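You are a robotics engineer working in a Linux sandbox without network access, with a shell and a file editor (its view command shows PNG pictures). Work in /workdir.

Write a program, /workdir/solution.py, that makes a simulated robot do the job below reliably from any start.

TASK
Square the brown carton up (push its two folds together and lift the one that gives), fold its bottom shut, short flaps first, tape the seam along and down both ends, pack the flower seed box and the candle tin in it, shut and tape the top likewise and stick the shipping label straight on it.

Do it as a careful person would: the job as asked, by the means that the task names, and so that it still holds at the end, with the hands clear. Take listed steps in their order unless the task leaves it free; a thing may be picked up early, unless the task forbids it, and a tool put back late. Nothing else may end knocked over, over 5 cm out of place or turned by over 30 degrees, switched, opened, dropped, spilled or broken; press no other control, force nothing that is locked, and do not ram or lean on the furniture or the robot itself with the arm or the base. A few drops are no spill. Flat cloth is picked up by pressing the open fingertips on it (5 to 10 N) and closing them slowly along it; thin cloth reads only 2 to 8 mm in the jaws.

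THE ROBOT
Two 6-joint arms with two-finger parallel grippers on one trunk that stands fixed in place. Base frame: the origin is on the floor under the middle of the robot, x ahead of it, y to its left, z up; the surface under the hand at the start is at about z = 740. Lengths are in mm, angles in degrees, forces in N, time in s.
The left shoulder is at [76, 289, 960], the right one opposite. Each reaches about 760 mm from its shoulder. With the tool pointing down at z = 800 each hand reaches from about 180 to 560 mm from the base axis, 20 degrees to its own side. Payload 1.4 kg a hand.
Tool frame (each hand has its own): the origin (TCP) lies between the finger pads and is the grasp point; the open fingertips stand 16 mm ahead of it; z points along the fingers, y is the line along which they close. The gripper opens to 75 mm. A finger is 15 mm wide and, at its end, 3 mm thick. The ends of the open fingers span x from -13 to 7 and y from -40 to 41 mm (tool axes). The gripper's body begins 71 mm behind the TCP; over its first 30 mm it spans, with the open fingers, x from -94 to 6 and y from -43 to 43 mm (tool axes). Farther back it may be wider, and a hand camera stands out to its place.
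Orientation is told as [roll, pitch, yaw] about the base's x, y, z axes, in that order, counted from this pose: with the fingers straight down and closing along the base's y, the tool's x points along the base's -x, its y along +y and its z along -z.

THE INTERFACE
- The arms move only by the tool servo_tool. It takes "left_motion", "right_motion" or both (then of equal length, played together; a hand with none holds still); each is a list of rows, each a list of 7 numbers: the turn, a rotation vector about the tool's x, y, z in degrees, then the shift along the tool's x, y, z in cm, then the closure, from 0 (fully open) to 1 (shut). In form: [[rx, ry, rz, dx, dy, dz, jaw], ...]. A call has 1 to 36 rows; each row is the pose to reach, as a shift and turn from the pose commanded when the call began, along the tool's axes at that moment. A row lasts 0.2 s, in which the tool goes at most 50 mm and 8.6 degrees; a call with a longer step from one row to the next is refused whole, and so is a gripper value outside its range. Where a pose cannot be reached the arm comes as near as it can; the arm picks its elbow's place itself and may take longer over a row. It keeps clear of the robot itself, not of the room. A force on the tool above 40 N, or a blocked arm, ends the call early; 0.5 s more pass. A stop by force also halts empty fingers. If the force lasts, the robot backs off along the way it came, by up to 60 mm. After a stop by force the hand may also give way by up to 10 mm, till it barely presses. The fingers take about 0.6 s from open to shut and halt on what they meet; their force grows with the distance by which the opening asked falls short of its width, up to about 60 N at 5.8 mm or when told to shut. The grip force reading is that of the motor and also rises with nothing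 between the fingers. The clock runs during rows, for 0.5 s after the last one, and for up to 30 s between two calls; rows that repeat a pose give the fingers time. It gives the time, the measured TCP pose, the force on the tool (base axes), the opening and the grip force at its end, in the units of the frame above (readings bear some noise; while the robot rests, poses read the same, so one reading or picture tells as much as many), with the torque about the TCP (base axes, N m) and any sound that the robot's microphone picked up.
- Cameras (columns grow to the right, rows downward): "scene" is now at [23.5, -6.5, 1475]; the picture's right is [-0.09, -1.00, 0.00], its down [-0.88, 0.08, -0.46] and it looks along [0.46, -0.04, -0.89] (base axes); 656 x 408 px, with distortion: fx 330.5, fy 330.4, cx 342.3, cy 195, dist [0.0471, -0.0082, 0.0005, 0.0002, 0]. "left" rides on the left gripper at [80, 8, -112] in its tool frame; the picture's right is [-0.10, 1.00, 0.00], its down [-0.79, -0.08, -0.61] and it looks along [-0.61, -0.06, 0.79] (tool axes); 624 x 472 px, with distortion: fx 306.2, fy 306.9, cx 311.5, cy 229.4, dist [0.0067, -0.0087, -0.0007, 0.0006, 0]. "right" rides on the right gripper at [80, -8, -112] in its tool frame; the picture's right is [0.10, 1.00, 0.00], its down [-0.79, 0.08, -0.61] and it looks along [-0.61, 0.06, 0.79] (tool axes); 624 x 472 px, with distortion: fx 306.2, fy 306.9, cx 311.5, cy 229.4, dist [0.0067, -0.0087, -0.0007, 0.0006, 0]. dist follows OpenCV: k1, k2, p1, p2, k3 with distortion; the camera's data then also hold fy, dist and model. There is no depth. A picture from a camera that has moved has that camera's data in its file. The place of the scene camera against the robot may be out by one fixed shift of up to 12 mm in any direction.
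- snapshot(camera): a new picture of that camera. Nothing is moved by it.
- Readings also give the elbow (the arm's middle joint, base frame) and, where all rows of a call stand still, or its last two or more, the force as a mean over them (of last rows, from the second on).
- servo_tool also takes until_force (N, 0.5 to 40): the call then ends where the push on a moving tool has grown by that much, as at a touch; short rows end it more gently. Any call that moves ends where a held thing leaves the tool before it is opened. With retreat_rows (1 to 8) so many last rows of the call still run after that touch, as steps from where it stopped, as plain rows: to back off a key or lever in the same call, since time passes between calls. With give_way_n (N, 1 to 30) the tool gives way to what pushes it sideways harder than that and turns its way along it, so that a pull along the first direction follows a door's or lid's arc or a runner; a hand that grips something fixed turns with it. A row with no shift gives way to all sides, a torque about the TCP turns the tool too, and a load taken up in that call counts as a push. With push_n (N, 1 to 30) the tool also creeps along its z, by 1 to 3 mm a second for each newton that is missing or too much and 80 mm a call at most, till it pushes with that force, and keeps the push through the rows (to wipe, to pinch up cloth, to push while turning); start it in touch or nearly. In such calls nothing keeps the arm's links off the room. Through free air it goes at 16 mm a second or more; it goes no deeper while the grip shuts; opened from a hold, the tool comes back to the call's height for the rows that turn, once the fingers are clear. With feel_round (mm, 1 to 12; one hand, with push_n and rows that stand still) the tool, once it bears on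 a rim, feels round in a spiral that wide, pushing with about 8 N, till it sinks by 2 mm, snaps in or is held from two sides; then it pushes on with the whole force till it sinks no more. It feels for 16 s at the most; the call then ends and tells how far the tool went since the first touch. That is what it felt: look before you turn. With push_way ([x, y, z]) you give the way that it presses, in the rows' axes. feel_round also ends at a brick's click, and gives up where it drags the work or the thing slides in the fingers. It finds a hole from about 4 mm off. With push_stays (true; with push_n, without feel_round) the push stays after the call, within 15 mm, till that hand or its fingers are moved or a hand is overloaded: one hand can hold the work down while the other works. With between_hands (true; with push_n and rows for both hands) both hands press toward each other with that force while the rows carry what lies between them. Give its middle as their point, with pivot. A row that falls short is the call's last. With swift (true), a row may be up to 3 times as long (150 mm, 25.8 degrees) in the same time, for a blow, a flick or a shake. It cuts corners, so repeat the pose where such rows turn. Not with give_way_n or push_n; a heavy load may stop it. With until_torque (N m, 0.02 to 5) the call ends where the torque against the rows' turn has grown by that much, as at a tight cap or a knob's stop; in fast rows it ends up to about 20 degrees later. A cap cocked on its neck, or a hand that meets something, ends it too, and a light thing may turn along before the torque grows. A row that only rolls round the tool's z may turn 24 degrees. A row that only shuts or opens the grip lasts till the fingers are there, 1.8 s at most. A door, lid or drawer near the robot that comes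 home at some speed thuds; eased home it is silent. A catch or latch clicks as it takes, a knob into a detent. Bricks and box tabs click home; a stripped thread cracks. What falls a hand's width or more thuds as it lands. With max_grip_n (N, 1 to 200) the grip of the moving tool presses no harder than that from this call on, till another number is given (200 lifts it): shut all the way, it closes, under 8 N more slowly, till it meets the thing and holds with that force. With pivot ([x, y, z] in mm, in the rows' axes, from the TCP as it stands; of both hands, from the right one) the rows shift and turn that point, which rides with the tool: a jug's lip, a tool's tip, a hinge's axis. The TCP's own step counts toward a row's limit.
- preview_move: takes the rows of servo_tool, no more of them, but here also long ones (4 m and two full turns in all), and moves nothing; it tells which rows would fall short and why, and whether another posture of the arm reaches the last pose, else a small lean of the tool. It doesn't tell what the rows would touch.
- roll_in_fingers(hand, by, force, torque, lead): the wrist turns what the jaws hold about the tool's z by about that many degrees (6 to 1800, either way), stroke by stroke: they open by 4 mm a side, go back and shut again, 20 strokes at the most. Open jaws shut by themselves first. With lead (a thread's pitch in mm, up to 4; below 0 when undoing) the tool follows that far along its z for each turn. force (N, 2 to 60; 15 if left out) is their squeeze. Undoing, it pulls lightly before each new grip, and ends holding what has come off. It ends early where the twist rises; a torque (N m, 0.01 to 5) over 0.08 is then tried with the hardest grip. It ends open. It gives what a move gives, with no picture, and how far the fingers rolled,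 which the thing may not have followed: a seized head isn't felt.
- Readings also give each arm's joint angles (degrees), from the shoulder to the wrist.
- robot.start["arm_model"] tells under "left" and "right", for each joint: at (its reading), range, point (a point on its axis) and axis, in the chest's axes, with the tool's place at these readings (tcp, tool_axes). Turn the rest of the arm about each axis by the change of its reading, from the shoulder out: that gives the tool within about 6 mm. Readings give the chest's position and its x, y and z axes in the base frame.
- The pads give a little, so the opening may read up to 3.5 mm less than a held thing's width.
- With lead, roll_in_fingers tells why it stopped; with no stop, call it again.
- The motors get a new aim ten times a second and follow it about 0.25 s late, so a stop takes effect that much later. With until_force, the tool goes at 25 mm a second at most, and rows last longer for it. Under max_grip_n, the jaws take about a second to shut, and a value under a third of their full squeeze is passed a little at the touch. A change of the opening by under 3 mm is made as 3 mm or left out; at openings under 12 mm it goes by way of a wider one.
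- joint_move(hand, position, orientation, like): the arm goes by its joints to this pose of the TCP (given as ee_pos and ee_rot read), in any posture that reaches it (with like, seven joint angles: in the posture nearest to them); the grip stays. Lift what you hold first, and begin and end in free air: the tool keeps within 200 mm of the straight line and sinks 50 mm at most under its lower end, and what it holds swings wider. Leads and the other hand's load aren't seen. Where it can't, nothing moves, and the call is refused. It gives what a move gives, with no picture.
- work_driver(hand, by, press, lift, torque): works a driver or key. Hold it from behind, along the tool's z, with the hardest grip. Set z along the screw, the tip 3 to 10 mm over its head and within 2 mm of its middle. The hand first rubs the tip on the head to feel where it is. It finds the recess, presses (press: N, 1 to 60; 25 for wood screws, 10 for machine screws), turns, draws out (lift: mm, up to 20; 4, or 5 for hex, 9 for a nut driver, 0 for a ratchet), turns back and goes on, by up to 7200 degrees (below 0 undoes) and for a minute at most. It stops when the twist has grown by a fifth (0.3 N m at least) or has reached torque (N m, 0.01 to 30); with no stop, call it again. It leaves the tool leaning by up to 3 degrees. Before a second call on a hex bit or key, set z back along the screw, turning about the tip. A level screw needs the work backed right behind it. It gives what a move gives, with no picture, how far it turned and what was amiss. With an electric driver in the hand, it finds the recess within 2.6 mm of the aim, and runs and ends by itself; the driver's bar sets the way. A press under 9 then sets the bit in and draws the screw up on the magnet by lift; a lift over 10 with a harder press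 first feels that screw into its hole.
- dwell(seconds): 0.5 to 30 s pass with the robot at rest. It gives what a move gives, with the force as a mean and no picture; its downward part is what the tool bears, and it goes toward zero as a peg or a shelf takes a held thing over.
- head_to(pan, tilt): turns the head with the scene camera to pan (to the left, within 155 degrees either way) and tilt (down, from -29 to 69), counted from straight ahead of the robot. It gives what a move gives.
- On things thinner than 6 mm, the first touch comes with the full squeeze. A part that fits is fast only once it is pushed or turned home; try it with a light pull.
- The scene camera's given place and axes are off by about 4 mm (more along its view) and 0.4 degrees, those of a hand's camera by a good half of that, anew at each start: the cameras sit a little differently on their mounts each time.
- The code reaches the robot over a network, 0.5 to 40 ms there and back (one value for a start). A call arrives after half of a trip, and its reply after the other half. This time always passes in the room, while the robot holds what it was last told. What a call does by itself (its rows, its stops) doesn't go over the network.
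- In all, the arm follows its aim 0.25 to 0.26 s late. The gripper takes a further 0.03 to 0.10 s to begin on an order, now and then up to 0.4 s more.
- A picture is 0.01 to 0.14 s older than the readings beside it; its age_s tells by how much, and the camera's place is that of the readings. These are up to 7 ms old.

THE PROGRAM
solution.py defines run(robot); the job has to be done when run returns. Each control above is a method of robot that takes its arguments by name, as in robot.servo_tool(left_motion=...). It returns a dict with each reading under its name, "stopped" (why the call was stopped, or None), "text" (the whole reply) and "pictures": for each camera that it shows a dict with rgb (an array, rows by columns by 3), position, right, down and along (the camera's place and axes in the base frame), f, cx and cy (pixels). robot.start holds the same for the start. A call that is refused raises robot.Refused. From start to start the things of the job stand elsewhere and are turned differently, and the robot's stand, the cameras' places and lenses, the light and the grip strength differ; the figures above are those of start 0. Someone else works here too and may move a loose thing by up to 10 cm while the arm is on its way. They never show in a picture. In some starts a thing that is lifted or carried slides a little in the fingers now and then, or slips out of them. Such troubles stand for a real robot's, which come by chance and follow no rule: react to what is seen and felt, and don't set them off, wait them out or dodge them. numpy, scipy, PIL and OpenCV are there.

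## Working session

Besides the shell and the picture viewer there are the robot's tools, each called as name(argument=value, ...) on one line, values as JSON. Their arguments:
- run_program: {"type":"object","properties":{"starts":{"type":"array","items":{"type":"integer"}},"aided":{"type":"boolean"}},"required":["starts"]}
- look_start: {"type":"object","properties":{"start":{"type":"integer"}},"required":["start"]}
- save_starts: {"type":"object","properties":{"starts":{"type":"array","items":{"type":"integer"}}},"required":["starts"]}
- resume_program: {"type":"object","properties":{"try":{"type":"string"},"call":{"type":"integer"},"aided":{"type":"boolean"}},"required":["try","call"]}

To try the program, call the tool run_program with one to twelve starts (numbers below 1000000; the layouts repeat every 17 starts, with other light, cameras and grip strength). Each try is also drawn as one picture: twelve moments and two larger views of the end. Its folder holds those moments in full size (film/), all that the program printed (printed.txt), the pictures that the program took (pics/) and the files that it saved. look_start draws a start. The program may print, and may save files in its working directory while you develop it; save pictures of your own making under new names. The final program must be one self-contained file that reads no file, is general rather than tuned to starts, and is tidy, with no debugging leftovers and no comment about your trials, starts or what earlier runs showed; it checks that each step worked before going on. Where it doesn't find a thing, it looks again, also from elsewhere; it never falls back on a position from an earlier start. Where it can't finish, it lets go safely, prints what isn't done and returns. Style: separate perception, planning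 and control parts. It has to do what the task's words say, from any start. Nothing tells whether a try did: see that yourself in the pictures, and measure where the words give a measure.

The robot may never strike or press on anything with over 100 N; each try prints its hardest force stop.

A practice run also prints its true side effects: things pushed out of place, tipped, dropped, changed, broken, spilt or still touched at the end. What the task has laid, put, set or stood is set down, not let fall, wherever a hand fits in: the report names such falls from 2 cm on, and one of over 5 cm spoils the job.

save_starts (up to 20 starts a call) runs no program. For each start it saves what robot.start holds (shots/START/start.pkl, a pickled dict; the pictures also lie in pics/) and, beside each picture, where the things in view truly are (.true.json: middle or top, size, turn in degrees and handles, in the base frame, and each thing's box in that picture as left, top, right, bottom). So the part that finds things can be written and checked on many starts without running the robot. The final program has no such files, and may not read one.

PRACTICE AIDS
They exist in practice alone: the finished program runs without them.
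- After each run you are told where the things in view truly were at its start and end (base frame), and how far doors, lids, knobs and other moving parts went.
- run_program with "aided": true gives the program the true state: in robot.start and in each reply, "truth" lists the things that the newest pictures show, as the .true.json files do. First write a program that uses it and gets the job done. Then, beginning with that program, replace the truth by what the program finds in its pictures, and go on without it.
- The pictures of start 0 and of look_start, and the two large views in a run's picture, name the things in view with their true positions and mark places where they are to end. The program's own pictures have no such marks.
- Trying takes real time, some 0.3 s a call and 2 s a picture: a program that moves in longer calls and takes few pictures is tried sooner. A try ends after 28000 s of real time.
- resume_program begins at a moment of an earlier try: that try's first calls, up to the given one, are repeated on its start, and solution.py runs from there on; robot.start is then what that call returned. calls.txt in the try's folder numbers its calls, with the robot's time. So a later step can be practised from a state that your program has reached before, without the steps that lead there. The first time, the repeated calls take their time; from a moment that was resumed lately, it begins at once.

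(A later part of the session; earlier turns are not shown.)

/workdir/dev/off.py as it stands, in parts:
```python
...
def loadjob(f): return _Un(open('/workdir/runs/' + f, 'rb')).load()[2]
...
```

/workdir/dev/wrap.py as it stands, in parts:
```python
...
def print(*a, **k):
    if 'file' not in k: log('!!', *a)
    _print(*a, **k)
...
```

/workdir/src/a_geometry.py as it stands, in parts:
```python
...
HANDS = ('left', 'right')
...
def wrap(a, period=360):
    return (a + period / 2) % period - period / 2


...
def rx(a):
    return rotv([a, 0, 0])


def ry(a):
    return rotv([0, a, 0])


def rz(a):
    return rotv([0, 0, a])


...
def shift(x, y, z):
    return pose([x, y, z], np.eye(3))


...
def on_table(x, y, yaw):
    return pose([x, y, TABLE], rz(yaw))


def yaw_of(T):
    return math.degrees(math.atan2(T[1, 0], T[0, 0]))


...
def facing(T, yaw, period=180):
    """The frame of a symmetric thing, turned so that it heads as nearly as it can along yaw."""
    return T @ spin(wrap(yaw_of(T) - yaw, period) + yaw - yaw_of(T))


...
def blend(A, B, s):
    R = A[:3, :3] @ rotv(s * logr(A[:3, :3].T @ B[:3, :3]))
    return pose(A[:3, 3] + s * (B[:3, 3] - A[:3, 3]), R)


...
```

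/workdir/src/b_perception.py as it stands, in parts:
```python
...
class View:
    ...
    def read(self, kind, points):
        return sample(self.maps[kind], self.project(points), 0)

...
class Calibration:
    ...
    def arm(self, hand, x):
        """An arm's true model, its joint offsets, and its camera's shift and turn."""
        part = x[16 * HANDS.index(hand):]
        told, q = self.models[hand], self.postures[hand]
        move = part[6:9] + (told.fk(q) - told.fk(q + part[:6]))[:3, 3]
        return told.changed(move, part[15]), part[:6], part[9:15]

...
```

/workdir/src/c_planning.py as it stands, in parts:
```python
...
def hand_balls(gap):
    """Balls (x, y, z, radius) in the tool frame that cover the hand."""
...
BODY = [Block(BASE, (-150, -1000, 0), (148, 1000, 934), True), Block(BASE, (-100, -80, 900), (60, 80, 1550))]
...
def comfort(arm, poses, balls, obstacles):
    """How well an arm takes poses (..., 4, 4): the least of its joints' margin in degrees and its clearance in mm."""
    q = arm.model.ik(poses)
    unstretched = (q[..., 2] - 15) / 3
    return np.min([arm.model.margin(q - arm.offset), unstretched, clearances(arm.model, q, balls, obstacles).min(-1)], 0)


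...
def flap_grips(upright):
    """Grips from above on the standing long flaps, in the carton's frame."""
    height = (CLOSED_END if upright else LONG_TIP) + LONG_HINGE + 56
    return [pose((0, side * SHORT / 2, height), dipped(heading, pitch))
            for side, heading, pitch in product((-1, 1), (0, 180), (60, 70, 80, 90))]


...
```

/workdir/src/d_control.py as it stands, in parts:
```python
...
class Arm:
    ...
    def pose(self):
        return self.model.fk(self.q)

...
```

```bash
cd /workdir && cat src/d_control.py; cat dev/mk.sh dev/lg.sh dev/wrap.py dev/off.py dev/ed.py dev/x_once.py
```

```text
# ========================================================================================= control

class OutOfReach(Trouble):
    """A move was not made because an arm would have fallen short."""


class Arm:
    """State of one arm: what was commanded, what is read, and the calibration between them."""
    FRICTION = vec(0.2, 0.6, 0.6, 0.35, 0.35, 0.4)
    STIFFNESS = np.radians(vec(80, 80, 80, 10, 10, 10))

    def __init__(self, name, start):
        self.name = name
        self.model = self.told = ArmModel(start['arm_model'][name], np.array(start['chest position']))
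        self.offset, self.trim = np.zeros(6), np.zeros(6)
        self.carry()
        self.update(start)
        self.forget()
        self.gap, self.gripping = self.width, False

    def update(self, reply):
        self.reading = pose(reply[f'{self.name}_ee_pos'], from_rpy(reply[f'{self.name}_ee_rot']))
        self.width = float(reply[f'{self.name}_grip_width'])

    def calibrate(self, calibration):
        self.model, self.offset, _ = calibration.arm(self.name, calibration.x)
        self.goal = self.pose

    def carry(self, balls=NOTHING, load=(0, 0, 0, 0), point=(0, 0, 14)):
        """Tells the shape and the weight (place, N) of what the tool holds, and the point with which it pushes."""
        self.carried, self.load, self.point = balls, vec(*load), vec(*point)

    def forget(self):
        self.command, self.goal, self.lead, self.push = self.reading, self.pose, np.zeros(6), np.zeros(3)

    def learn(self):
        """Takes what the joints lack of their goals into the trim."""
        error = self.model.ik(self.goal) - self.q
        self.trim = np.clip(self.trim + 0.8 * error, -2.5, 2.5)
        self.lead = np.clip(self.lead + 1.5 * error, -self.FRICTION, self.FRICTION)

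    def needed_push(self, most):
        """The push that would bring the tool's point to its goal against a steady resistance."""
        J = self.model.jacobian(self.q, self.point)
        compliance = J.T @ (J / self.STIFFNESS[:, None]) / (1000 * math.radians(1))
        force = self.push + 0.8 * np.linalg.solve(compliance, self.lag)
        return force * min(1.0, most / np.linalg.norm(force))

    @property
    def lag(self):
        return apply(self.goal, self.point) - apply(self.pose, self.point)

    @property
    def q(self):
        return self.told.ik(self.reading) + self.offset

    @property
    def pose(self):
        return self.model.fk(self.q)

    def as_obstacle(self):
        return OtherArm(self.model, self.q, self.width, self.carried)

    def commands(self, path, push):
        """What to command so that the tool truly follows the path, against its friction and a growing push."""
        before, out = self.model.ik(self.goal), []
        for q, force in zip(self.model.ik(np.array(path)), np.linspace(self.push, push, len(path) + 1)[1:]):
            self.lead = np.clip(self.lead + 3 * (q - before), -self.FRICTION, self.FRICTION)
            before = q
            torques = self.model.torques(q, force, self.point) + self.model.torques(q, self.load[3] * Z, self.load[:3])
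            out.append(q - self.offset + self.lead + self.trim + torques / self.STIFFNESS)
        self.goal, self.push = path[-1], np.array(push, float)
        return list(self.told.fk(np.clip(out, self.told.lo + 1, self.told.hi - 1)))


class Rig:
    """Moves both arms along paths of true poses, and takes pictures."""

    def __init__(self, robot):
        self.robot = robot
        self.arm = {hand: Arm(hand, robot.start) for hand in HANDS}
        self.left, self.right = self.arm['left'], self.arm['right']
        self.calibration = Calibration({hand: arm.told for hand, arm in self.arm.items()})
        self.sounds = []

    def take(self, reply):
        self.sounds += str(reply.get('heard') or '').replace(',', ' ').split()
        for arm in self.arm.values():
            arm.update(reply)
        return reply

    def dwell(self, seconds):
        self.take(self.robot.dwell(seconds=seconds))

    def come_to_rest(self):
        for _ in range(5):
            before = [arm.reading for arm in self.arm.values()]
            self.dwell(0.5)
            if all(apart(T, arm.reading) < 0.8 for T, arm in zip(before, self.arm.values())):
                break

    def held_up(self, hand, by):
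        """Tells whether a hand stays that far from its goal, also when it has stopped swinging."""
        if np.linalg.norm(self.arm[hand].lag) > by:
            self.come_to_rest()
        return np.linalg.norm(self.arm[hand].lag) > by

    def look(self, camera='scene', with_loads=False):
        """Takes a picture and blanks the arms in it, and what they carry unless that is to be seen."""
        if camera in HANDS or with_loads:
            self.come_to_rest()
        picture = self.robot.snapshot(camera=camera)['pictures'][camera]
        view = View(picture, camera, self.arm[camera].reading if camera in HANDS else None)
        view.T = self.calibration.camera(view)
        for hand, arm in self.arm.items():
            view.hide(arm_solids(arm.model, arm.q, arm.width, NOTHING if with_loads else arm.carried, hand == camera))
        return view

    def send(self, commands, gaps, strict=False, **options):
        """Plays commanded poses. A strict move is left out if it would fall short."""
        before, rows = {hand: self.arm[hand].command for hand in commands}, []
        for i in range(len(next(iter(commands.values())))):
            parts = max(len(line(before[hand], path[i], 49, 8.4)) for hand, path in commands.items())
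            rows += [{hand: (blend(before[hand], path[i], (k + 1) / parts), gaps[hand][i]) for hand, path in commands.items()}
                     for k in range(parts)]
            before = {hand: path[i] for hand, path in commands.items()}
        for first in range(0, len(rows), 36):
            chunk = rows[first:first + 36]
            motions = {f'{hand}_motion': [self.row(hand, *row[hand]) for row in chunk] for hand in commands}
            short = 'fall short' in self.robot.preview_move(**motions)['text']
            if short and strict:
                for hand in commands:
                    self.arm[hand].goal = self.arm[hand].pose
                raise OutOfReach('an arm has no free way')
            for hand in commands:
                self.arm[hand].command, self.arm[hand].gap = chunk[-1][hand]
            stopped = str(self.take(self.robot.servo_tool(**motions, **options))['stopped'] or '')
            let_go = re.search(r'row (\d+) \((\w+) hand\): the held thing left', stopped)
            harmless = not stopped or let_go and not self.arm[let_go[2]].gripping
            if let_go:
                self.arm[let_go[2]].gripping = False
            if stopped or short:
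                for hand in commands:
                    self.resync(hand, harmless)
            if not harmless:
                raise Trouble(stopped.split(';')[0])
            if stopped:
                rest = rows[first + int(let_go[1]) - 1:]
                return self.send(*[{hand: [row[hand][i] for row in rest] for hand in commands} for i in (0, 1)], **options)

    def row(self, hand, command, gap):
        step = inv(self.arm[hand].command) @ command
        return [float(x) for x in (*logr(step[:3, :3]), *step[:3, 3] / 10, np.clip(1 - gap / OPENING, 0, 1))]

    def resync(self, hand, keep_goal):
        """Makes the commanded pose known again after a move that did not end as told."""
        arm = self.arm[hand]
        goal, push = arm.goal, arm.push
        arm.forget()
        try:
            self.take(self.robot.joint_move(hand=hand, position=arm.command[:3, 3].tolist(),
                                            orientation=to_rpy(arm.command[:3, :3]).tolist()))
        except self.robot.Refused:
            pass
        if keep_goal:
            arm.goal, arm.push = goal, push

    def play(self, paths, gaps=None, push=None, **options):
        """Follows one true pose a row with each hand."""
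        n = max(len(path) for path in paths.values())
        commands, opening = {}, {}
        for hand, path in paths.items():
            arm = self.arm[hand]
            commands[hand] = arm.commands(list(path) + [path[-1]] * (n - len(path)), (push or {}).get(hand, arm.push))
            opening[hand] = np.broadcast_to((gaps or {}).get(hand, arm.gap), n)
        self.send(commands, opening, **options)

    def move(self, goals, step=40.0, turn=7.0, rows=0, gaps=None, push=None):
        """Straight lines to a pose, or through a list of poses, for each hand."""
        paths = {}
        for hand, stops in goals.items():
            before, paths[hand] = self.arm[hand].goal, []
            for T in stops if isinstance(stops, list) else [stops]:
                paths[hand] += line(before, T, step, turn, rows)
                before = T
        self.play(paths, gaps, push)

    def press(self, rows=3, **forces):
        """Changes the hands' pushes where they stand."""
        self.play({hand: [self.arm[hand].goal] * rows for hand in forces}, push=forces)

    def travel(self, hand, goal, obstacles, gap=None, gentle=False):
        """Goes to a pose through free air."""
        arm = self.arm[hand]
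        gap = arm.gap if gap is None else gap
        balls = np.vstack([hand_balls(max(gap, arm.width)), arm.carried])
        obstacles = [*obstacles, *BODY, self.arm[OTHER[hand]].as_obstacle()]
        for margin in (25, 45, 70):
            way, miss = find_route(arm, arm.model.ik(arm.goal), arm.model.ik(goal), balls, obstacles, margin)
            if miss > margin:
                break
            try:
                rows = rows_along(arm.model, way, *((25, 5) if gentle else (40, 7)))
                return self.play({hand: rows}, {hand: gap}, {hand: 0 * Z}, strict=True)
            except OutOfReach:
                pass
        raise OutOfReach(f'the {hand} arm has no free way')

    def settle(self, *hands, tries=3):
        """Trims the commands till the hands are at their goals; for free air only."""
        for _ in range(tries):
            off = {self.arm[hand]: (self.arm[hand].lag, self.arm[hand].trim) for hand in hands
                   if np.linalg.norm(self.arm[hand].lag) > 1.5}
            if not off:
                break
            for arm in off:
                arm.learn()
            self.play({arm.name: [arm.goal] for arm in off})
            for arm, (lag, trim) in off.items():
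                if np.linalg.norm(lag) > 8 and arm.lag @ lag > 0.85 * lag @ lag:
                    arm.trim = trim
                    raise Trouble(f'the {arm.name} hand is held up by something')

    def insist(self, *hands, most, within=4.0, tries=3):
        """Pushes harder till the hands are at their goals; gives how far they stay behind."""
        for left in range(tries, -1, -1):
            behind = max(np.linalg.norm(self.arm[hand].lag) for hand in hands)
            if behind < within or not left:
                return behind
            self.press(2, **{hand: self.arm[hand].needed_push(most) for hand in hands})

    def jaws(self, hand, gap, rows=4, **options):
        self.arm[hand].gripping = False
        self.send({hand: [self.arm[hand].command] * rows}, {hand: [gap] * rows}, **options)

    def grip(self, hand, force):
        self.jaws(hand, 0, 7, max_grip_n=force)
        self.arm[hand].gripping = True
        return self.arm[hand].width


#!/bin/bash
# mk.sh last verbose_steps(comma list) [resume pkl] [extra.py] | mk.sh final
cd /workdir
if [ "$1" = final ]; then cat src/[a-e]_*.py > solution.py; else
(cat src/[a-e]_*.py; echo "LAST, VERBOSE, RESUME = $1, [$2], '/workdir/runs/$3'"; cat dev/wrap.py $4) > solution.py; fi
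python3 -m py_compile solution.py; python3 -m pyflakes solution.py 2>/dev/null | head
#!/bin/bash
# lg.sh run [from step] [to step]: compact log
awk -v a="${2:-0}" -v b="${3:-99}" '/== step/{s=$5} s>=a && s<=b' /workdir/runs/$1*/log.txt | sed -E 's/ +/ /g; s/\[ /[/g; s/\. / /g; s/\.\]/]/g' | awk '{k=$0; sub(/^[0-9]+ [0-9]+s /,"",k); if(k!=p) print; p=k}' | cut -c1-200


# ---- dev wrapper
import pickle, os, time, traceback
np.set_printoptions(precision=1, suppress=True, linewidth=200)
LOG = open('log.txt', 'w')
def log(*a):
    print(f'{CLOCK[0]} {CLOCK[1]:.0f}s', *a, file=LOG, flush=True)
CLOCK = [0, 0.0]
TRUTH = {}
class Proxy:
    def __init__(s, robot): s._r = robot; s.start = robot.start; s.Refused = robot.Refused
    def __getattr__(s, n):
        f = getattr(s._r, n)
        def call(**k):
            r = f(**k); CLOCK[0] += 1
            if 'time_s' in r: CLOCK[1] = r['time_s']
            if n == 'preview_move' and 'fall short' in r['text']: log('SHORT', r['text'][:170])
            if r.get('stopped'): log('STOP', r['stopped'][:150])
            if r.get('heard') and r['heard'] not in ('rip', 'snap'): log('HEARD', r['heard'])
            if n == 'snapshot':
                TRUTH.update({t['name']: t for t in r.get('truth') or []}); s.last = r
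                if k['camera'] == 'scene' and r.get('truth'): log('   pic', brief(r['truth']))
            if n == 'servo_tool': s.forces = {h: np.array(r[h + '_force']) for h in HANDS}
            return r
        return call
def brief(truth):
    out = {}
    for t in truth:
        n = t['name']
        if 'now' in t:
            k = ''.join(x[0] for x in n.split()[2:4]).upper().replace('W', 'w'); v = t['now']
            if k == 'Bw': v = 180 - v
            if k[1] == 'w': k = 'w'
            if abs(v) > 1.5: out[k] = f'{k}={v:.0f}'
        elif n == 'brown carton': out['~'] = f"c{[int(x) for x in t['centre']]} y{t['yaw']:.0f} t{t['tilt']}"
    return ' '.join(out[k] for k in sorted(out))
def true_of(name):
    t = TRUTH.get(name)
    return vec(*t['centre'][:2], t['yaw']) if t else None
def traced(cls, name, show):
    f = getattr(cls, name)
    def g(self, *a, **k):
        r = f(self, *a, **k); m = show(self, r, *a, **k)
        if m is not None: log(name, *m)
        return r
    setattr(cls, name, g)
traced(Job, 'find', lambda j, r, name, *a, **k: (name, place_of(r.frame), np.round(r.extra), f'q{r.quality:.2f}', *(['true', true_of(name)] if name in TRUTH else [])))
traced(Job, 'approach', lambda j, r, hand, name, *a: (hand, name, place_of(r)))
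traced(Job, 'observe', lambda j, r, *a: (r,) if len(a) > 1 else None)
traced(Rig, 'held_up', lambda g, r, hand, by: (ints(g.arm[hand].lag),))
traced(Rig, 'grip', lambda g, r, hand, f: (hand, r))
traced(Rig, 'insist', lambda g, r, *a, **k: (round(r), *[g.arm[h].push.round() for h in a]) if r > 5 else None)
traced(Calibration, 'extended', lambda _, r, *a: (lambda c: (c.places[-1] - true_of('brown carton') if TRUTH else c.places[-1], ''.join(n[0] for n in r[1]), 'L', c.x[:6], c.x[6:9], round(c.x[15], 1), 'R', c.x[16:22], c.x[22:25], round(c.x[31], 1), round(c.x[38], 3)))(r[0]))
traced(Job, 'plan_places', lambda j, r: ([place_of(getattr(j.places, k)).round().astype(int).tolist() for k in ('flat', 'bottom_across', 'bottom_along', 'top_across', 'top_along')],))
traced(Job, 'best_grip', lambda j, r, hand, item, *a: (hand, item.name, round(r[1], 1)))
traced(Taping, 'roll', lambda t, r, x, z, *a, **k: (round(x), z, (t.roller() - [0, 0, t.top]).round(), ''.join(w[0] for w in r)))
_refine, _tape_length, _find_roller = refine, tape_length, find_roller
def tape_length(*a):
    r = _tape_length(*a); log('tape length', round(r - LONG)); return r
def find_roller(*a):
    r = _find_roller(*a); log('roller off', r); return r
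def refine(*a, **k):
    r = _refine(*a, **k)
    import sys
    if sys._getframe(1).f_code.co_name in ('confirm', 'approach', 'descend', 'find_roller'): log('  refit', f'q{r.quality:.2f} d{apart(r.frame, a[2]):.0f}')
    return r
STEP = [0]
def ints(v): return ','.join(str(int(round(x))) for x in v)
traced(Rig, 'play', lambda g, r, paths, *a, **k: [f"{h[0].upper()} {ints(apply(g.arm[h].pose, g.arm[h].point))} lag {ints(g.arm[h].lag)} F {ints(g.robot.forces[h])} |" for h in paths] if STEP[0] in VERBOSE else None)
def touch(g, r, paths, *a, **k):
    tips = {h: apply(g.arm[h].goal, (1.5, 0, 15))[2] - TABLE for h in paths}
    if len(paths) == 2 and max(tips.values()) < 2 and g.left.push[2] < -1.5:
        return ['TOUCH'] + [(apply(g.arm[h].pose, (1.5, 0, 15)) - apply(g.arm[h].goal, (1.5, 0, 15)) * (1, 1, 0) - TABLE * Z) for h in HANDS]
traced(Rig, 'play', touch)
_settle = Rig.settle
def settle(g, *hs, **k):
    try: _settle(g, *hs, **k)
    except Trouble: log('settle', *[(h, ints(g.arm[h].goal[:3, 3]), 'lag', ints(g.arm[h].lag), ints(g.arm[h].q - g.arm[h].offset)) for h in hs]); raise
Rig.settle = settle
_print = print
def print(*a, **k):
    if 'file' not in k: log('!!', *a)
    _print(*a, **k)
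class Pick(pickle.Pickler):
    def persistent_id(s, o):
        if isinstance(o, Proxy): return 'robot'
        if callable(o) and getattr(o, '__name__', '') in globals() and not isinstance(o, type): return o.__name__
        if isinstance(o, type) and globals().get(o.__name__) is o: return o.__name__
        if isinstance(o, View): return 'None'
def run(robot):
    robot = Proxy(robot); first = 0
    if robot.start['time_s'] > 0.5:
        class Un(pickle.Unpickler):
            def persistent_load(s, n): return robot if n == 'robot' else None if n == 'None' else globals()[n]
        first, CLOCK[:], job = Un(open(RESUME, 'rb')).load()
        fresh = make_items()
        for a, b in zip(job.items, fresh): a.way, a.lean, a.force, a.off_middle = b.way, b.lean, b.force, b.off_middle
        if first <= 6: job.rig.calibration.tips = {}
        job.rest = dict(PARK)
        for k in ('gun_home', 'label_hand'): job.__dict__.setdefault(k, None)
        if 'fixup' in globals(): fixup(job)
    else:
        job = Job(robot)
    steps = job.steps()
    for i, (name, step) in list(enumerate(steps))[first:LAST]:
        Pick(open(f'state{i}.pkl', 'wb')).dump((i, CLOCK, job))
        STEP[0] = i; log('== step', i, name); _print(f'[{i}:{CLOCK[0]}]', end=' ')
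        try:
            if not job.attempt(step):
                print('not done:', name); return
        except Exception:
            print(traceback.format_exc()[-700:]); return
    Pick(open(f'state{i + 1}.pkl', 'wb')).dump((i + 1, CLOCK, job))
    print('end', CLOCK)
import pickle, json, glob, sys, os, time
for f in sorted(glob.glob('/workdir/src/[a-e]_*.py')): exec(compile(open(f).read(), f, 'exec'))
exec(open('/workdir/dev/model.py').read())
np.set_printoptions(precision=1,suppress=True,linewidth=170)
M={h:ArmModel(MODEL[h],vec(0.1,0,960.1)) for h in HANDS}
_b=open('/workdir/dev/base.py').read(); exec(_b[_b.index('def loadpic'):])
def draw(v,items,zoom=1,box=None):
    im=cv2.resize(v.rgb,None,fx=zoom,fy=zoom,interpolation=cv2.INTER_CUBIC)
    for layers,frame in items:
        for kind,solids in layers.items():
            m=np.zeros(im.shape[:2],np.uint8)
            for s in solids: cv2.fillConvexPoly(m,cv2.convexHull((((v.project(apply(frame,s))+.5)*zoom-.5)*16).astype(np.int32)),1,shift=4)
            im[(m-cv2.erode(m,np.ones((3,3),np.uint8),borderValue=1))>0]=dict(card=(255,0,0),thing=(0,0,255),green=(255,255,0)).get(kind,(255,0,255))
    if box is not None: im=im[int(box[1]*zoom):int(box[3]*zoom),int(box[0]*zoom):int(box[2]*zoom)]
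    return im.copy()
def crop(v,layers,frame,size=330,pad=12):
    p=v.project(apply(frame,np.vstack([s for ss in layers.values() for s in ss]))); c=(p.min(0)+p.max(0))/2; r=np.ptp(p,axis=0).max()/2+pad
    lo=np.maximum(c-r,0); return draw(v,[(layers,frame)],size/2/r,(*lo,*(lo+2*r)))
class _Un(pickle.Unpickler):
    def persistent_load(s, n): return None if n in ('robot', 'None') else globals()[n]
def loadjob(f): return _Un(open('/workdir/runs/' + f, 'rb')).load()[2]
def sceneview(job, f):
    v = View(loadpic('/workdir/runs/' + f), 'scene'); v.T = job.rig.calibration.camera(v); return v
def calviews(run):
    """batches of (views, true flat carton frame) of a run"""
    import re
    job = loadjob(run + '/state0.pkl'); d = f'/workdir/runs/{run}/pics/'
    mount = {h: inv(job.rig.arm[h].reading) @ View(loadpic(d + f'000_{h}.png'), h).told for h in HANDS}
    fs = sorted(glob.glob(d + '*.png'), key=lambda f: int(os.path.basename(f).split('_')[0]))[3:]
    kinds = ''.join(os.path.basename(f).split('_')[1][0] for f in fs); out = []
    truths = []
    for l in open(f'/workdir/runs/{run}/log.txt'):
        m = re.search(r'c\[(-?\d+), (-?\d+), \d+\] y(-?\d+)', l)
        if m: last = [float(x) for x in m.groups()]
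        if ' add ' in l: truths.append(last)
    for m, t in zip(re.finditer('l{3,}r{3,}s', kinds), truths):
        vs = []
        for f in fs[m.start():m.end()]:
            n = os.path.basename(f)[:-4].split('_')[1]; v = View(loadpic(f), n)
            if n != 'scene': v.tool = v.told @ inv(mount[n])
            vs.append(v)
        out.append((vs[-1:] + vs[:-1], on_table(*t)))
    return job, out
def picat(run, call):
    """file of the last picture taken up to that call"""
    n = sum(1 for l in open(f'/workdir/runs/{run}/calls.txt') if l.split()[0].isdigit() and int(l.split()[0]) <= call and 'snapshot' in l)
    fs = sorted(glob.glob(f'/workdir/runs/{run}/pics/*.png'), key=lambda f: int(os.path.basename(f).split('_')[0]))
    total = sum('snapshot' in l for l in open(f'/workdir/runs/{run}/calls.txt'))
    return fs[len(fs) - 1 - (total - n)][len('/workdir/runs/'):]
def sub(f,a,b,n=1):
    s=open(f).read(); assert s.count(a)>=1,(f,a); assert n==0 or s.count(a)==n,(a,s.count(a)); open(f,'w').write(s.replace(a,b))
def between(f,a,b,new):
    s=open(f).read(); i=s.index(a); j=s.index(b,i+1); open(f,'w').write(s[:i]+new+s[j:])
A,B,C,D,E=['/workdir/src/'+x for x in ('a_geometry.py','b_perception.py','c_planning.py','d_control.py','e_job.py')]
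W='/workdir/dev/wrap.py'
def attempt(self, step):
    for _ in range(4):
        if step(): return True
Job.attempt = attempt
```

```bash
cd /workdir && dev/lg.sh 074_start20 2 6 | cut -c1-170 | head -60; cat src/a_geometry.py | sed -n 1,140p
```

```text
53 72s == step 2 plan the places
53 72s find carton [470.7 -235.6 -85 ] [] q0.97
53 72s find shipping label [580.9 -18.6 1 ] [] q0.83 true [577 -19 -89]
53 72s find tape gun [494.9 -629.2 3.8] [] q0.77
53 72s find flower seed box [350 -43.1 164 ] [] q0.86 true [350 -44 -15]
53 72s find candle tin [468 21.5 7.2] [] q0.84 true [468 21 -20]
53 72s plan_places [[405, -115, -90], [400, -125, -90], [420, -140, 0], [375, -60, -90], [430, -140, 8]]
53 72s == step 3 set the flower seed box aside
53 72s find flower seed box [350 -43.1 164 ] [] q0.86 true [350 -44 -15]
53 72s best_grip left flower seed box 15.2
53 72s best_grip right flower seed box 16.0
59 107s refit q0.87 d4
59 107s approach left flower seed box [351.4 -45.5 163.6]
65 111s refit q0.88 d2
71 117s grip left 41.4
92 138s pic w=2 c[471, -235, 742] y-85 t0
92 138s find flower seed box [344.7 200.1 1.1] [] q0.84 true [346 199 2]
92 138s best_grip left flower seed box 15.3
92 138s == step 4 set the candle tin aside
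92 138s find candle tin [467.8 21.5 10.6] [] q0.84 true [468 21 -20]
92 138s best_grip left candle tin 11.9
92 138s best_grip right candle tin 12.8
98 147s refit q0.91 d20
98 147s approach left candle tin [464 18.3 10.6]
102 149s refit q0.87 d6
108 155s grip left 54.3
127 180s pic w=2 c[471, -235, 742] y-85 t0
127 180s find candle tin [459.7 216.3 -1.1] [] q0.86 true [461 215 147]
127 180s best_grip left candle tin 15.3
127 180s == step 5 bring the carton within reach
127 180s find carton [470.7 -235.4 -85 ] [] q0.97
136 191s pic w=2 c[471, -235, 742] y-85 t0
136 191s refit q0.85 d3
149 205s pic w=2 c[444, -181, 742] y-93 t0
149 205s find carton [443 -180.6 -93.5] [] q0.97
162 217s pic w=2 c[444, -181, 742] y-93 t0
162 217s refit q0.95 d2
175 230s pic w=2 c[441, -176, 742] y-96 t0
175 230s find carton [439.9 -176.3 -95.8] [] q0.97
186 241s pic w=2 c[441, -176, 742] y-96 t0
186 241s refit q0.97 d3
199 254s pic w=2 c[438, -172, 742] y-98 t0
199 254s find carton [437.9 -172 -98.1] [] q0.97
208 264s pic w=2 c[438, -172, 742] y-98 t0
208 264s refit q0.96 d3
221 277s pic w=2 c[438, -170, 742] y-99 t0
221 277s find carton [437.4 -170.2 -99.1] [] q0.97
232 288s pic w=2 c[438, -170, 742] y-99 t0
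232 288s refit q0.97 d3
245 301s pic w=2 c[438, -168, 742] y-100 t0
245 301s find carton [437.4 -167.8 -100.3] [] q0.97
256 312s pic w=2 c[438, -168, 742] y-100 t0
256 312s refit q0.97 d3
269 325s pic w=2 c[438, -167, 742] y-100 t0
269 325s find carton [437.1 -167.1 -100.7] [] q0.97
276 335s pic w=2 c[438, -167, 742] y-100 t0
276 335s refit q0.97 d3
289 348s pic w=2 c[438, -167, 742] y-101 t0
289 348s find carton [437.3 -166.9 -100.8] [] q0.97
302 360s pic w=2 c[438, -167, 742] y-101 t0
"""Makes up a flat carton, packs it, tapes it shut and labels it, with two arms.

The parts: geometry, perception, planning, control, and the job itself. Lengths are in mm, angles in
degrees, forces in N. A frame or pose is a 4 x 4 matrix in the robot's base frame.
"""
import copy
import math
import re
from functools import cached_property
from itertools import product

import cv2
import numpy as np
from scipy import ndimage
from scipy.optimize import least_squares, minimize
from scipy.spatial.transform import Rotation

# ======================================================================================== geometry

TABLE = 740.0
HANDS = ('left', 'right')
SIDE = dict(left=1, right=-1)
OTHER = dict(left='right', right='left')
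OPENING = 75.0
X, Y, Z = np.eye(3)
BASE = np.eye(4)


class Trouble(Exception):
    """A step did not go as it should."""


def vec(*a):
    return np.array(a, float)


def unit(v):
    v = np.asarray(v, float)
    return v / np.linalg.norm(v)


def sincos(a):
    return math.sin(math.radians(a)), math.cos(math.radians(a))


def wrap(a, period=360):
    return (a + period / 2) % period - period / 2


def rotv(v):
    """Rotation matrix of a rotation vector."""
    return cv2.Rodrigues(np.radians(np.asarray(v, float)))[0]


def logr(R):
    """Rotation vector of a rotation matrix."""
    return np.degrees(Rotation.from_matrix(R).as_rotvec())


def rx(a):
    return rotv([a, 0, 0])


def ry(a):
    return rotv([0, a, 0])


def rz(a):
    return rotv([0, 0, a])


def pose(p, R):
    T = np.eye(4)
    T[:3, :3] = R
    T[:3, 3] = p
    return T


def inv(T):
    return pose(-T[:3, :3].T @ T[:3, 3], T[:3, :3].T)


def apply(T, points):
    return np.asarray(points, float) @ T[:3, :3].T + T[:3, 3]


def shift(x, y, z):
    return pose([x, y, z], np.eye(3))


def spin(yaw):
    return pose([0, 0, 0], rz(yaw))


def on_table(x, y, yaw):
    return pose([x, y, TABLE], rz(yaw))


def yaw_of(T):
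    return math.degrees(math.atan2(T[1, 0], T[0, 0]))


def place_of(T):
    return vec(T[0, 3], T[1, 3], yaw_of(T))


def facing(T, yaw, period=180):
    """The frame of a symmetric thing, turned so that it heads as nearly as it can along yaw."""
    return T @ spin(wrap(yaw_of(T) - yaw, period) + yaw - yaw_of(T))


def apart(A, B, reach=100.0):
    """How far two frames differ, a turn counted by what it does at that reach."""
    return np.linalg.norm(A[:3, 3] - B[:3, 3]) + reach * np.linalg.norm(A[:3, :3] - B[:3, :3]) / math.sqrt(2)


def nudge(T, six):
    return T @ pose(six[:3], rotv(six[3:]))


def difference(A, B):
    """The shift and the turn that nudge A to B."""
    step = inv(A) @ B
    return np.r_[step[:3, 3], logr(step[:3, :3])]


def from_rpy(r):
    return rz(r[2]) @ ry(r[1]) @ rx(r[0]) @ np.diag([-1.0, 1.0, -1.0])


def to_rpy(R):
    return Rotation.from_matrix(R @ np.diag([-1.0, 1.0, -1.0])).as_euler('xyz', degrees=True)


def aim(z, x_hint):
    """Tool axes with the fingers along z and the camera's side toward x_hint."""
    z = unit(z)
    x = unit(np.asarray(x_hint, float) - z * np.dot(x_hint, z))
    return np.column_stack([x, np.cross(z, x), z])
```

View /workdir/runs/074_start20/film.png

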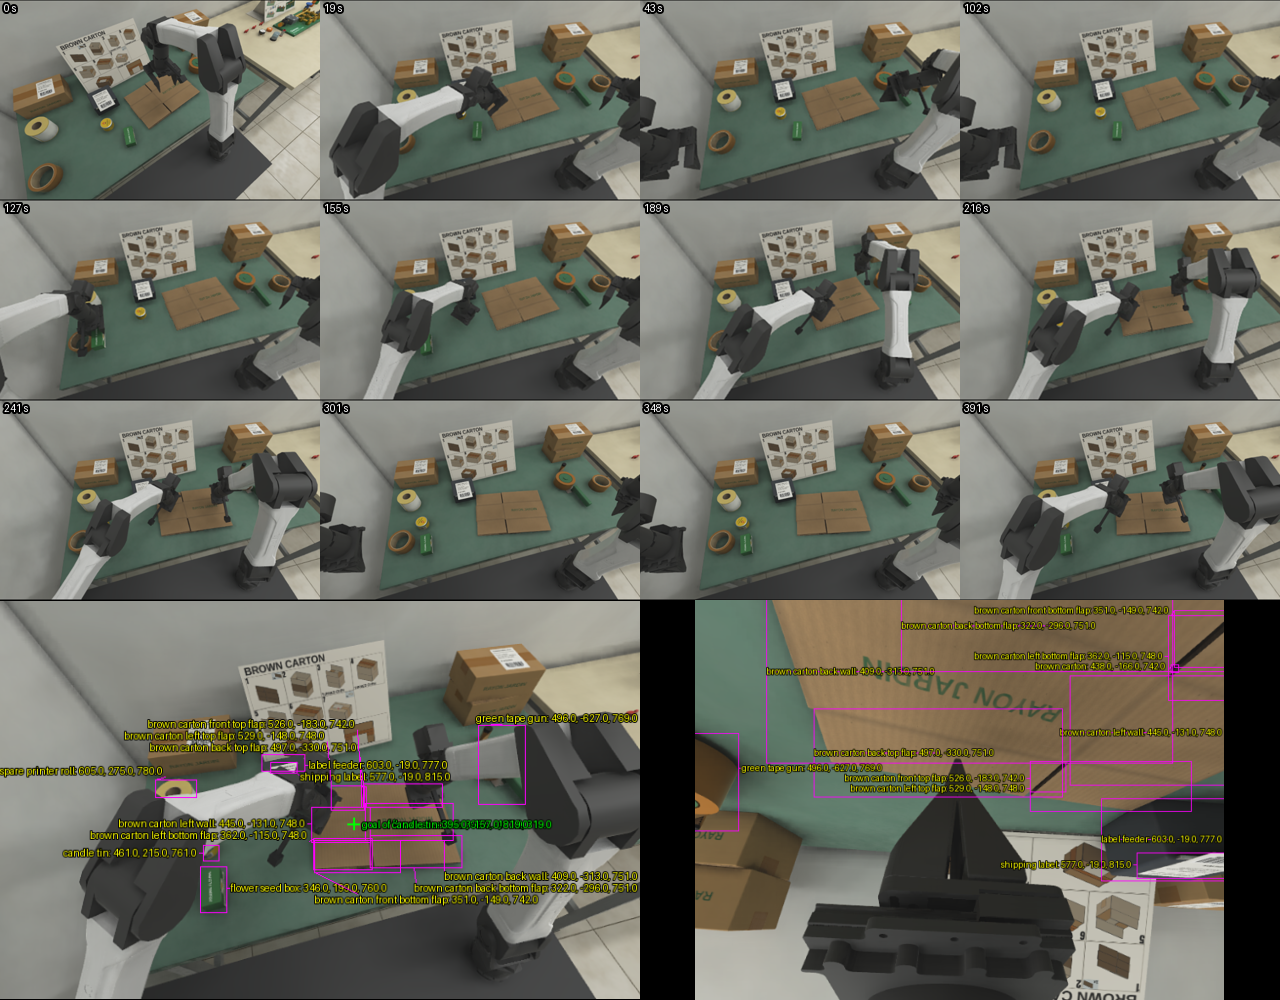

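```bash
cd /workdir; dev/lg.sh 074_start30 7 9 | cut -c1-170 | head -40; for r in runs/07[124]*; do echo -n "$r: "; awk '/== step 8/{f=1} /== step 9/{f=0} f && /find carton/' $r/log.txt | sed -E 's/ +/ /g; s/.*find carton//' | tr '\n' '|'; grep plan_places $r/log.txt | sed -E 's/.*\]\, \[(.*)\], \[.*\], \[.*\], \[.*/\1/'; done
```

```text
209 275s == step 7 square the carton up
209 275s find carton [398.1 -181.2 -85.7] [] q0.97
209 275s observe flat
209 275s find carton [398.1 -181.2 -85.7] [] q0.97
220 299s pic w=2 c[402, -180, 742] y-86 t0
220 299s refit q0.97 d2
222 300s play TOUCH [-1.2 0.1 0.1] [0.4 -3 8 ]
224 302s play TOUCH [-4.3 -1.6 0.8] [1.7 2.3 8.3]
260 351s pic w=93 c[406, -196, 742] y-96 t0
260 351s find carton [404.4 -200.2 -6.6] [94] q0.90
260 351s observe lying
260 351s == step 8 stand it bottom up
260 351s find carton [404.4 -199.4 -6.7] [93] q0.90
260 351s observe lying
271 367s pic w=93 c[406, -196, 742] y-96 t0
271 367s refit q0.87 d1
275 374s grip right 3.4
286 391s pic w=88 c[395, -181, 866] y-69 t90
286 391s find carton [468.6 -158.2 -68.9] [88 3 3 -2] q0.87
286 391s observe inverted
286 391s == step 9 fold the bottom shut
286 391s find carton [468.6 -158.2 -68.8] [88 3 3 -2] q0.87
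290 403s settle ('right', '397,-186,1028', 'lag', '-15,-8,1', '27,22,68,87,92,-86')
290 403s !! trouble: the right hand is held up by something
297 413s pic w=88 c[395, -181, 866] y-69 t90
297 413s find carton [468.2 -158.1 -68.7] [88 3 3 -2] q0.87
301 424s settle ('right', '397,-186,1028', 'lag', '-15,-7,1', '27,22,68,87,92,-87')
301 424s !! trouble: the right hand is held up by something
308 435s pic w=88 c[395, -181, 866] y-69 t90
308 435s find carton [468.1 -157.9 -68.8] [88 2 3 -2] q0.87
312 447s settle ('right', '397,-186,1028', 'lag', '-15,-7,3', '27,22,68,87,92,-87')
312 447s !! trouble: the right hand is held up by something
319 457s pic w=88 c[395, -181, 866] y-69 t90
319 457s find carton [468.3 -157.7 -69 ] [88 2 3 -2] q0.87
323 468s settle ('right', '397,-185,1028', 'lag', '-16,-8,-1', '27,22,68,87,92,-87')
323 468s !! trouble: the right hand is held up by something
330 478s pic w=88 c[395, -181, 866] y-69 t90
330 478s find carton [468.2 -157.6 -69.2] [88 2 3 -3] q0.87
334 489s settle ('right', '397,-185,1028', 'lag', '-15,-8,2', '27,22,68,87,92,-86')
334 489s !! trouble: the right hand is held up by something
runs/071_start17:  [402.6 -98.8 14.5] [93.] q0.74| [482.5 -78.2 -0.2] [78.] q0.46| [347.4 22.9 75.1] [ 90. 7. -19. 6.] q0.51|400, -125, -90
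runs/071_start18:  [ 448.6 -133.7 1.7] [93.] q0.75| [ 459. -106.7 93.5] [88. 8. 1. 8.] q0.65|400, -125, -90
runs/071_start21:  [ 395.3 -128.1 -4.5] [92.] q0.74| [ 445.2 -107.5 -89.7] [90. 7. 11. 0.] q0.63|400, -125, -90
runs/072_start17:  [ 406.6 -103.2 12.7] [92.] q0.93| [ 419.6 -113.1 -89.1] [88. -0. -3. -1.] q0.81|400, -125, -90
runs/072_start19:  [ 418.7 -131.5 2.5] [93.] q0.93| [ 404.7 -122.1 -89.5] [91. 4. 4. 1.] q0.85|400, -125, -90
runs/072_start21:  [ 397.6 -130.1 -5.5] [93.] q0.95| [ 445. -108.8 -88.9] [90. 4. 6. -1.] q0.93|400, -125, -90
runs/072_start23:  [ 401.4 -196.2 -13.4] [92.] q0.90| [ 442.6 -120.2 -86.6] [91. 3. 2. -1.] q0.89|400, -125, -90
runs/072_start30:  [ 355.5 -162.9 -0.9] [93.] q0.96| [ 355.2 -162.4 -0.7] [93.] q0.96| [ 355.2 -162.8 -0.7] [93.] q0.95| [ 355.2 -163. -0.7] [93.] q0.95| [ 355.4 -162.8 -0.7] [93.] q0.95|400, -125, -90
runs/074_start19:  [ 424.3 -134.8 0.6] [93.] q0.92| [ 404. -124.8 -89.6] [91. 4. 5. 1.] q0.84|400, -125, -90
runs/074_start20: 400, -125, -90
runs/074_start22:  [ 444.8 -128.7 -2.4] [93.] q0.93| [ 422.3 -115.2 -88. ] [88. 5. 6. 2.] q0.90|400, -125, -90
runs/074_start24:  [ 413.1 -119.8 3. ] [92.] q0.95| [ 420.3 -119.4 -88.1] [89. 4. 5. 0.] q0.90|400, -125, -90
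runs/074_start25:  [ 415.1 -130.2 1.2] [93.] q0.92| [ 430. -113.7 -89.5] [90. 3. 4. -0.] q0.92|400, -125, -90
runs/074_start30:  [ 404.4 -199.4 -6.7] [93.] q0.90| [ 468.6 -158.2 -68.9] [88. 3. 3. -2.] q0.87|400, -125, -90
```

```bash
cd /workdir && sed -n 140,251p src/a_geometry.py && cat > tmp/r1.py <<'E'
exec(open('dev/off.py').read())
job=loadjob('074_start30/state9.pkl'); rig=job.rig
start=job.carton.frame; place=job.places.bottom_across
goal=facing(place,yaw_of(start))
for hand in HANDS:
  for g,(s,h,p) in zip(flap_grips(False),product((-1, 1), (0, 180), (60, 70, 80, 90))):
    o=[start @ g @ shift(0, 0, -55)] + [blend(start, goal, s) @ g for s in np.linspace(0, 1, 4)]+ [goal @ g @ shift(0, 0, -50)]
    e=comfort(rig.arm[hand],np.array(o),hand_balls(35),[*job.tall,*BODY])
    if e.min()>-15: print(hand,s,h,p,e)
E
python3 tmp/r1.py
```

```text
def blend(A, B, s):
    R = A[:3, :3] @ rotv(s * logr(A[:3, :3].T @ B[:3, :3]))
    return pose(A[:3, 3] + s * (B[:3, 3] - A[:3, 3]), R)


def line(A, B, step=40.0, turn=7.0, rows=0):
    """Poses from A (left out) to B, one for each row."""
    n = max(1, rows, math.ceil(np.linalg.norm(B[:3, 3] - A[:3, 3]) / step),
            math.ceil(np.linalg.norm(logr(A[:3, :3].T @ B[:3, :3])) / turn))
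    return [blend(A, B, (i + 1) / n) for i in range(n)]


def corners(low, high):
    return np.array(list(product(*zip(low, high))), float)


def cylinder(x, y, radius, low, high):
    a = np.radians(np.arange(0, 360, 15))
    return np.vstack([np.c_[x + radius * np.cos(a), y + radius * np.sin(a), np.full(24, z)] for z in (low, high)])


class ArmModel:
    """Forward and closed-form inverse kinematics of one arm, in the base frame."""
    USED = [0, 1, 3, 4, 5, 6]
    HOME = vec(0, 0, 90, 0, 90, 0)

    def __init__(self, model, chest):
        at = np.array(model['at'], float)[self.USED]
        self.lo, self.hi = np.array(model['range'], float)[self.USED].T
        T = np.eye(4)
        points, axes = [], []
        for i, d in zip(self.USED, self.HOME - at):
            p, a = np.array(model['point'][i]) + chest, unit(model['axis'][i])
            points.append(T[:3, :3] @ p + T[:3, 3])
            axes.append(np.round(T[:3, :3] @ a))
            T = T @ pose(p - rotv(a * d) @ p, rotv(a * d))
        tcp = T[:3, :3] @ (np.array(model['tcp']) + chest) + T[:3, 3]
        self.sign = vec(axes[0][2], 1, 1, 1, axes[4][2], axes[5][0])
        self.foot = vec(points[0][0], points[0][1], points[1][2])
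        self.shoulder = points[1][0] - points[0][0]
        self.upper = points[2][2] - points[1][2]
        fore = points[3] - points[2]
        self.fore, self.crank = math.hypot(fore[0], fore[2]), math.atan2(fore[2], fore[0])
        self.link = points[4][0] - points[3][0]
        self.tip = vec(points[5][2] - tcp[2], 0, tcp[0] - points[4][0])

    def chain(self, q):
        """Tool poses and the shoulder, elbow, wrist and hand joints for joint angles (..., 6)."""
        a1, a2, a3, a4, a5, a6 = np.moveaxis(np.radians(np.asarray(q, float) - self.HOME) * self.sign, -1, 0)
        zero = np.zeros_like(a1)
        out = np.stack([np.cos(a1), np.sin(a1), zero], -1)
        side = np.stack([-np.sin(a1), np.cos(a1), zero], -1)

        def dip(a):
            return out * np.cos(a)[..., None] - vec(0, 0, 1) * np.sin(a)[..., None]

        shoulder = self.foot + self.shoulder * out
        elbow = shoulder + self.upper * dip(a2 - math.pi / 2)
        wrist = elbow + self.fore * dip(a2 + a3 - self.crank)
        ahead, under = dip(a2 + a3 + a4), dip(a2 + a3 + a4 + math.pi / 2)
        hand = wrist + self.link * ahead
        z = ahead * np.cos(a5)[..., None] + side * np.sin(a5)[..., None]
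        x = under * np.cos(a6)[..., None] + np.cross(z, under) * np.sin(a6)[..., None]
        T = np.zeros(np.shape(a1) + (4, 4))
        T[..., :3, :] = np.stack([x, np.cross(z, x), z, hand + self.tip[0] * x + self.tip[2] * z], -1)
        T[..., 3, 3] = 1
        return T, np.stack([shoulder, elbow, wrist, hand], -2)

    def fk(self, q):
        return self.chain(q)[0]

    def ik(self, T):
        """Joint angles for tool poses (..., 4, 4); an arm too short shows as an elbow angle below range."""
        T = np.asarray(T, float)
        x, z = T[..., :3, 0], T[..., :3, 2]
        hand = T[..., :3, 3] - self.tip[0] * x - self.tip[2] * z - self.foot
        a1 = np.arctan2(hand[..., 1], hand[..., 0])
        c, s = np.cos(a1), np.sin(a1)
        a5 = np.arcsin(np.clip(z[..., 1] * c - z[..., 0] * s, -1, 1))
        pitch = np.arctan2(-z[..., 2], z[..., 0] * c + z[..., 1] * s)
        r = np.hypot(hand[..., 0], hand[..., 1]) - self.shoulder - self.link * np.cos(pitch)
        h = hand[..., 2] + self.link * np.sin(pitch)
        cos = (r * r + h * h - self.upper ** 2 - self.fore ** 2) / (2 * self.upper * self.fore)
        bend = np.arccos(np.clip(cos, -1, 1)) - np.maximum(cos - 1, 0)
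        a2 = np.arctan2(r, h) - np.arctan2(self.fore * np.sin(bend), self.upper + self.fore * np.cos(bend))
        a3 = bend - math.pi / 2 + self.crank
        under = np.stack([-np.sin(pitch) * c, -np.sin(pitch) * s, -np.cos(pitch)], -1)
        a6 = np.arctan2((x * np.cross(z, under)).sum(-1), (x * under).sum(-1))
        return np.degrees(np.stack([a1, a2, a3, pitch - a2 - a3, a5, a6], -1)) * self.sign + self.HOME

    def jacobian(self, q, at=(0, 0, 0)):
        """Millimetres that a point of the tool goes for each degree of each joint (6, 3)."""
        T = self.fk(q + np.vstack([np.zeros(6), 0.01 * np.eye(6)]))
        p = T[:, :3, 3] + T[:, :3, :3] @ np.asarray(at, float)
        return 100 * (p[1:] - p[0])

    def torques(self, q, force, at=(0, 0, 0)):
        """Joint torques (N m) that make a point of the tool push with this force."""
        return self.jacobian(q, at) @ np.asarray(force, float) / (1000 * math.radians(1))

    def margin(self, q):
        return np.minimum(q - self.lo, self.hi - q).min(-1)

    def changed(self, move, extra):
        """The same arm with its foot moved and a longer tool."""
        other = copy.copy(self)
        other.foot, other.tip = self.foot + move, self.tip + extra * Z
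        return other


left -1 0 60 [-4.9 -4.8 -1.  10.1 14.9 13.3]
right -1 0 70 [ -4.9   8.9   5.4   1.8  -8.1 -14.1]
right -1 0 80 [-3.4 10.   9.2  7.9 -2.4 -5.4]
right -1 0 90 [-3.1 10.2 12.  13.1  2.7  2.2]
right -1 180 60 [-9.8  4.9 13.8 22.  29.4 17.3]
right -1 180 70 [-6.2  7.7 13.7 19.1 23.8 12.3]
right -1 180 80 [-3.9  9.5 12.7 15.5 17.8  6.4]
right -1 180 90 [-2.9 10.4 11.  11.3 11.4 -0.4]
```

```bash
cd /workdir && cat > tmp/r1.py <<'E'
exec(open('dev/off.py').read())
job=loadjob('074_start30/state9.pkl'); rig=job.rig
OFFS=np.array([pose((0,0,-36),rx(a)@ry(b))@shift(0,0,-16) for a,b in ((0,0),(14,0),(-14,0),(0,20),(0,-20))])
def ease(start,place,upright,offs):
    turn = wrap(yaw_of(place) - yaw_of(start), 180)
    goals = [pose(place[:3, 3], start[:3, :3] @ rz(a)) for a in (turn, turn - math.copysign(180, turn)) if abs(a) < 120]
    ways=np.array([[blend(start, goal, s) @ grip for s in np.linspace(0, 1, 7)] for goal,grip in product(goals,flap_grips(upright))])
    best=-99
    for hand,arm in rig.arm.items():
        f=lambda P: comfort(arm,P,hand_balls(35),[*job.tall,*BODY])
        e=np.minimum(f(ways).min(1), f(ways[:,[0,-1],None]@offs).max(-1).min(1))
        best=max(best,e.max())
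    return best
for upright,place,y0 in ((False,job.places.bottom_across,-90),(True,job.places.top_across,-90)):
  for yaw in (-25,0,25):
    print(upright,yaw)
    for y in (-230,-160,-90,-20):
        print('  ',y,[ (round(ease(on_table(x,y,y0+yaw),place,upright,OFFS[:1])),round(ease(on_table(x,y,y0+yaw),place,upright,OFFS))) for x in (310,350,400,450,480,510,540)])
print(ease(job.places.bottom_across,job.places.bottom_along,False,OFFS),ease(job.places.top_across,job.places.top_along,True,OFFS))
E
python3 tmp/r1.py
```

```text
False -25
   -230 [(17, 26), (17, 29), (17, 29), (17, 29), (17, 27), (17, 25), (17, 22)]
   -160 [(17, 29), (17, 29), (17, 29), (17, 29), (17, 26), (17, 23), (17, 20)]
   -90 [(17, 29), (17, 29), (17, 29), (17, 26), (17, 23), (17, 20), (15, 17)]
   -20 [(17, 29), (17, 28), (17, 26), (17, 22), (17, 19), (14, 16), (9, 11)]
False 0
   -230 [(3, 14), (5, 17), (5, 18), (4, 17), (2, 15), (-1, 12), (-6, 9)]
   -160 [(13, 25), (14, 27), (13, 26), (11, 23), (8, 21), (5, 18), (0, 13)]
   -90 [(17, 29), (17, 29), (17, 29), (16, 25), (13, 22), (9, 19), (3, 15)]
   -20 [(17, 29), (17, 29), (17, 26), (17, 22), (15, 19), (10, 15), (-2, 10)]
False 25
   -230 [(0, 9), (2, 11), (2, 11), (0, 11), (-1, 11), (-3, 9), (-8, 6)]
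   -160 [(12, 13), (9, 14), (2, 13), (-1, 11), (-3, 10), (-7, 7), (-13, 3)]
   -90 [(13, 20), (13, 17), (13, 15), (11, 12), (5, 7), (-2, 2), (-5, -5)]
   -20 [(14, 26), (13, 23), (13, 18), (13, 15), (13, 15), (12, 13), (6, 8)]
True -25
   -230 [(29, 31), (32, 34), (32, 34), (32, 34), (30, 32), (28, 29), (25, 26)]
   -160 [(29, 31), (32, 34), (32, 34), (32, 33), (30, 31), (27, 28), (24, 25)]
   -90 [(29, 31), (32, 34), (32, 34), (30, 30), (27, 28), (25, 25), (22, 22)]
   -20 [(29, 30), (32, 33), (30, 30), (26, 26), (24, 24), (21, 21), (17, 17)]
True 0
   -230 [(20, 29), (22, 34), (22, 34), (21, 32), (19, 29), (17, 26), (13, 23)]
   -160 [(30, 34), (31, 34), (30, 34), (28, 32), (26, 29), (23, 26), (19, 23)]
   -90 [(32, 34), (32, 34), (32, 34), (28, 30), (25, 27), (22, 24), (19, 21)]
   -20 [(32, 34), (32, 34), (29, 30), (25, 27), (23, 24), (19, 21), (15, 17)]
True 25
   -230 [(14, 24), (14, 23), (14, 19), (14, 16), (14, 15), (14, 14), (11, 13)]
   -160 [(19, 29), (19, 29), (18, 26), (15, 25), (14, 25), (12, 23), (8, 20)]
   -90 [(23, 34), (25, 33), (22, 31), (18, 26), (15, 23), (11, 19), (3, 14)]
   -20 [(31, 34), (27, 32), (26, 28), (25, 25), (22, 22), (19, 19), (16, 16)]
22.521743845775088 29.026907775055303
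```

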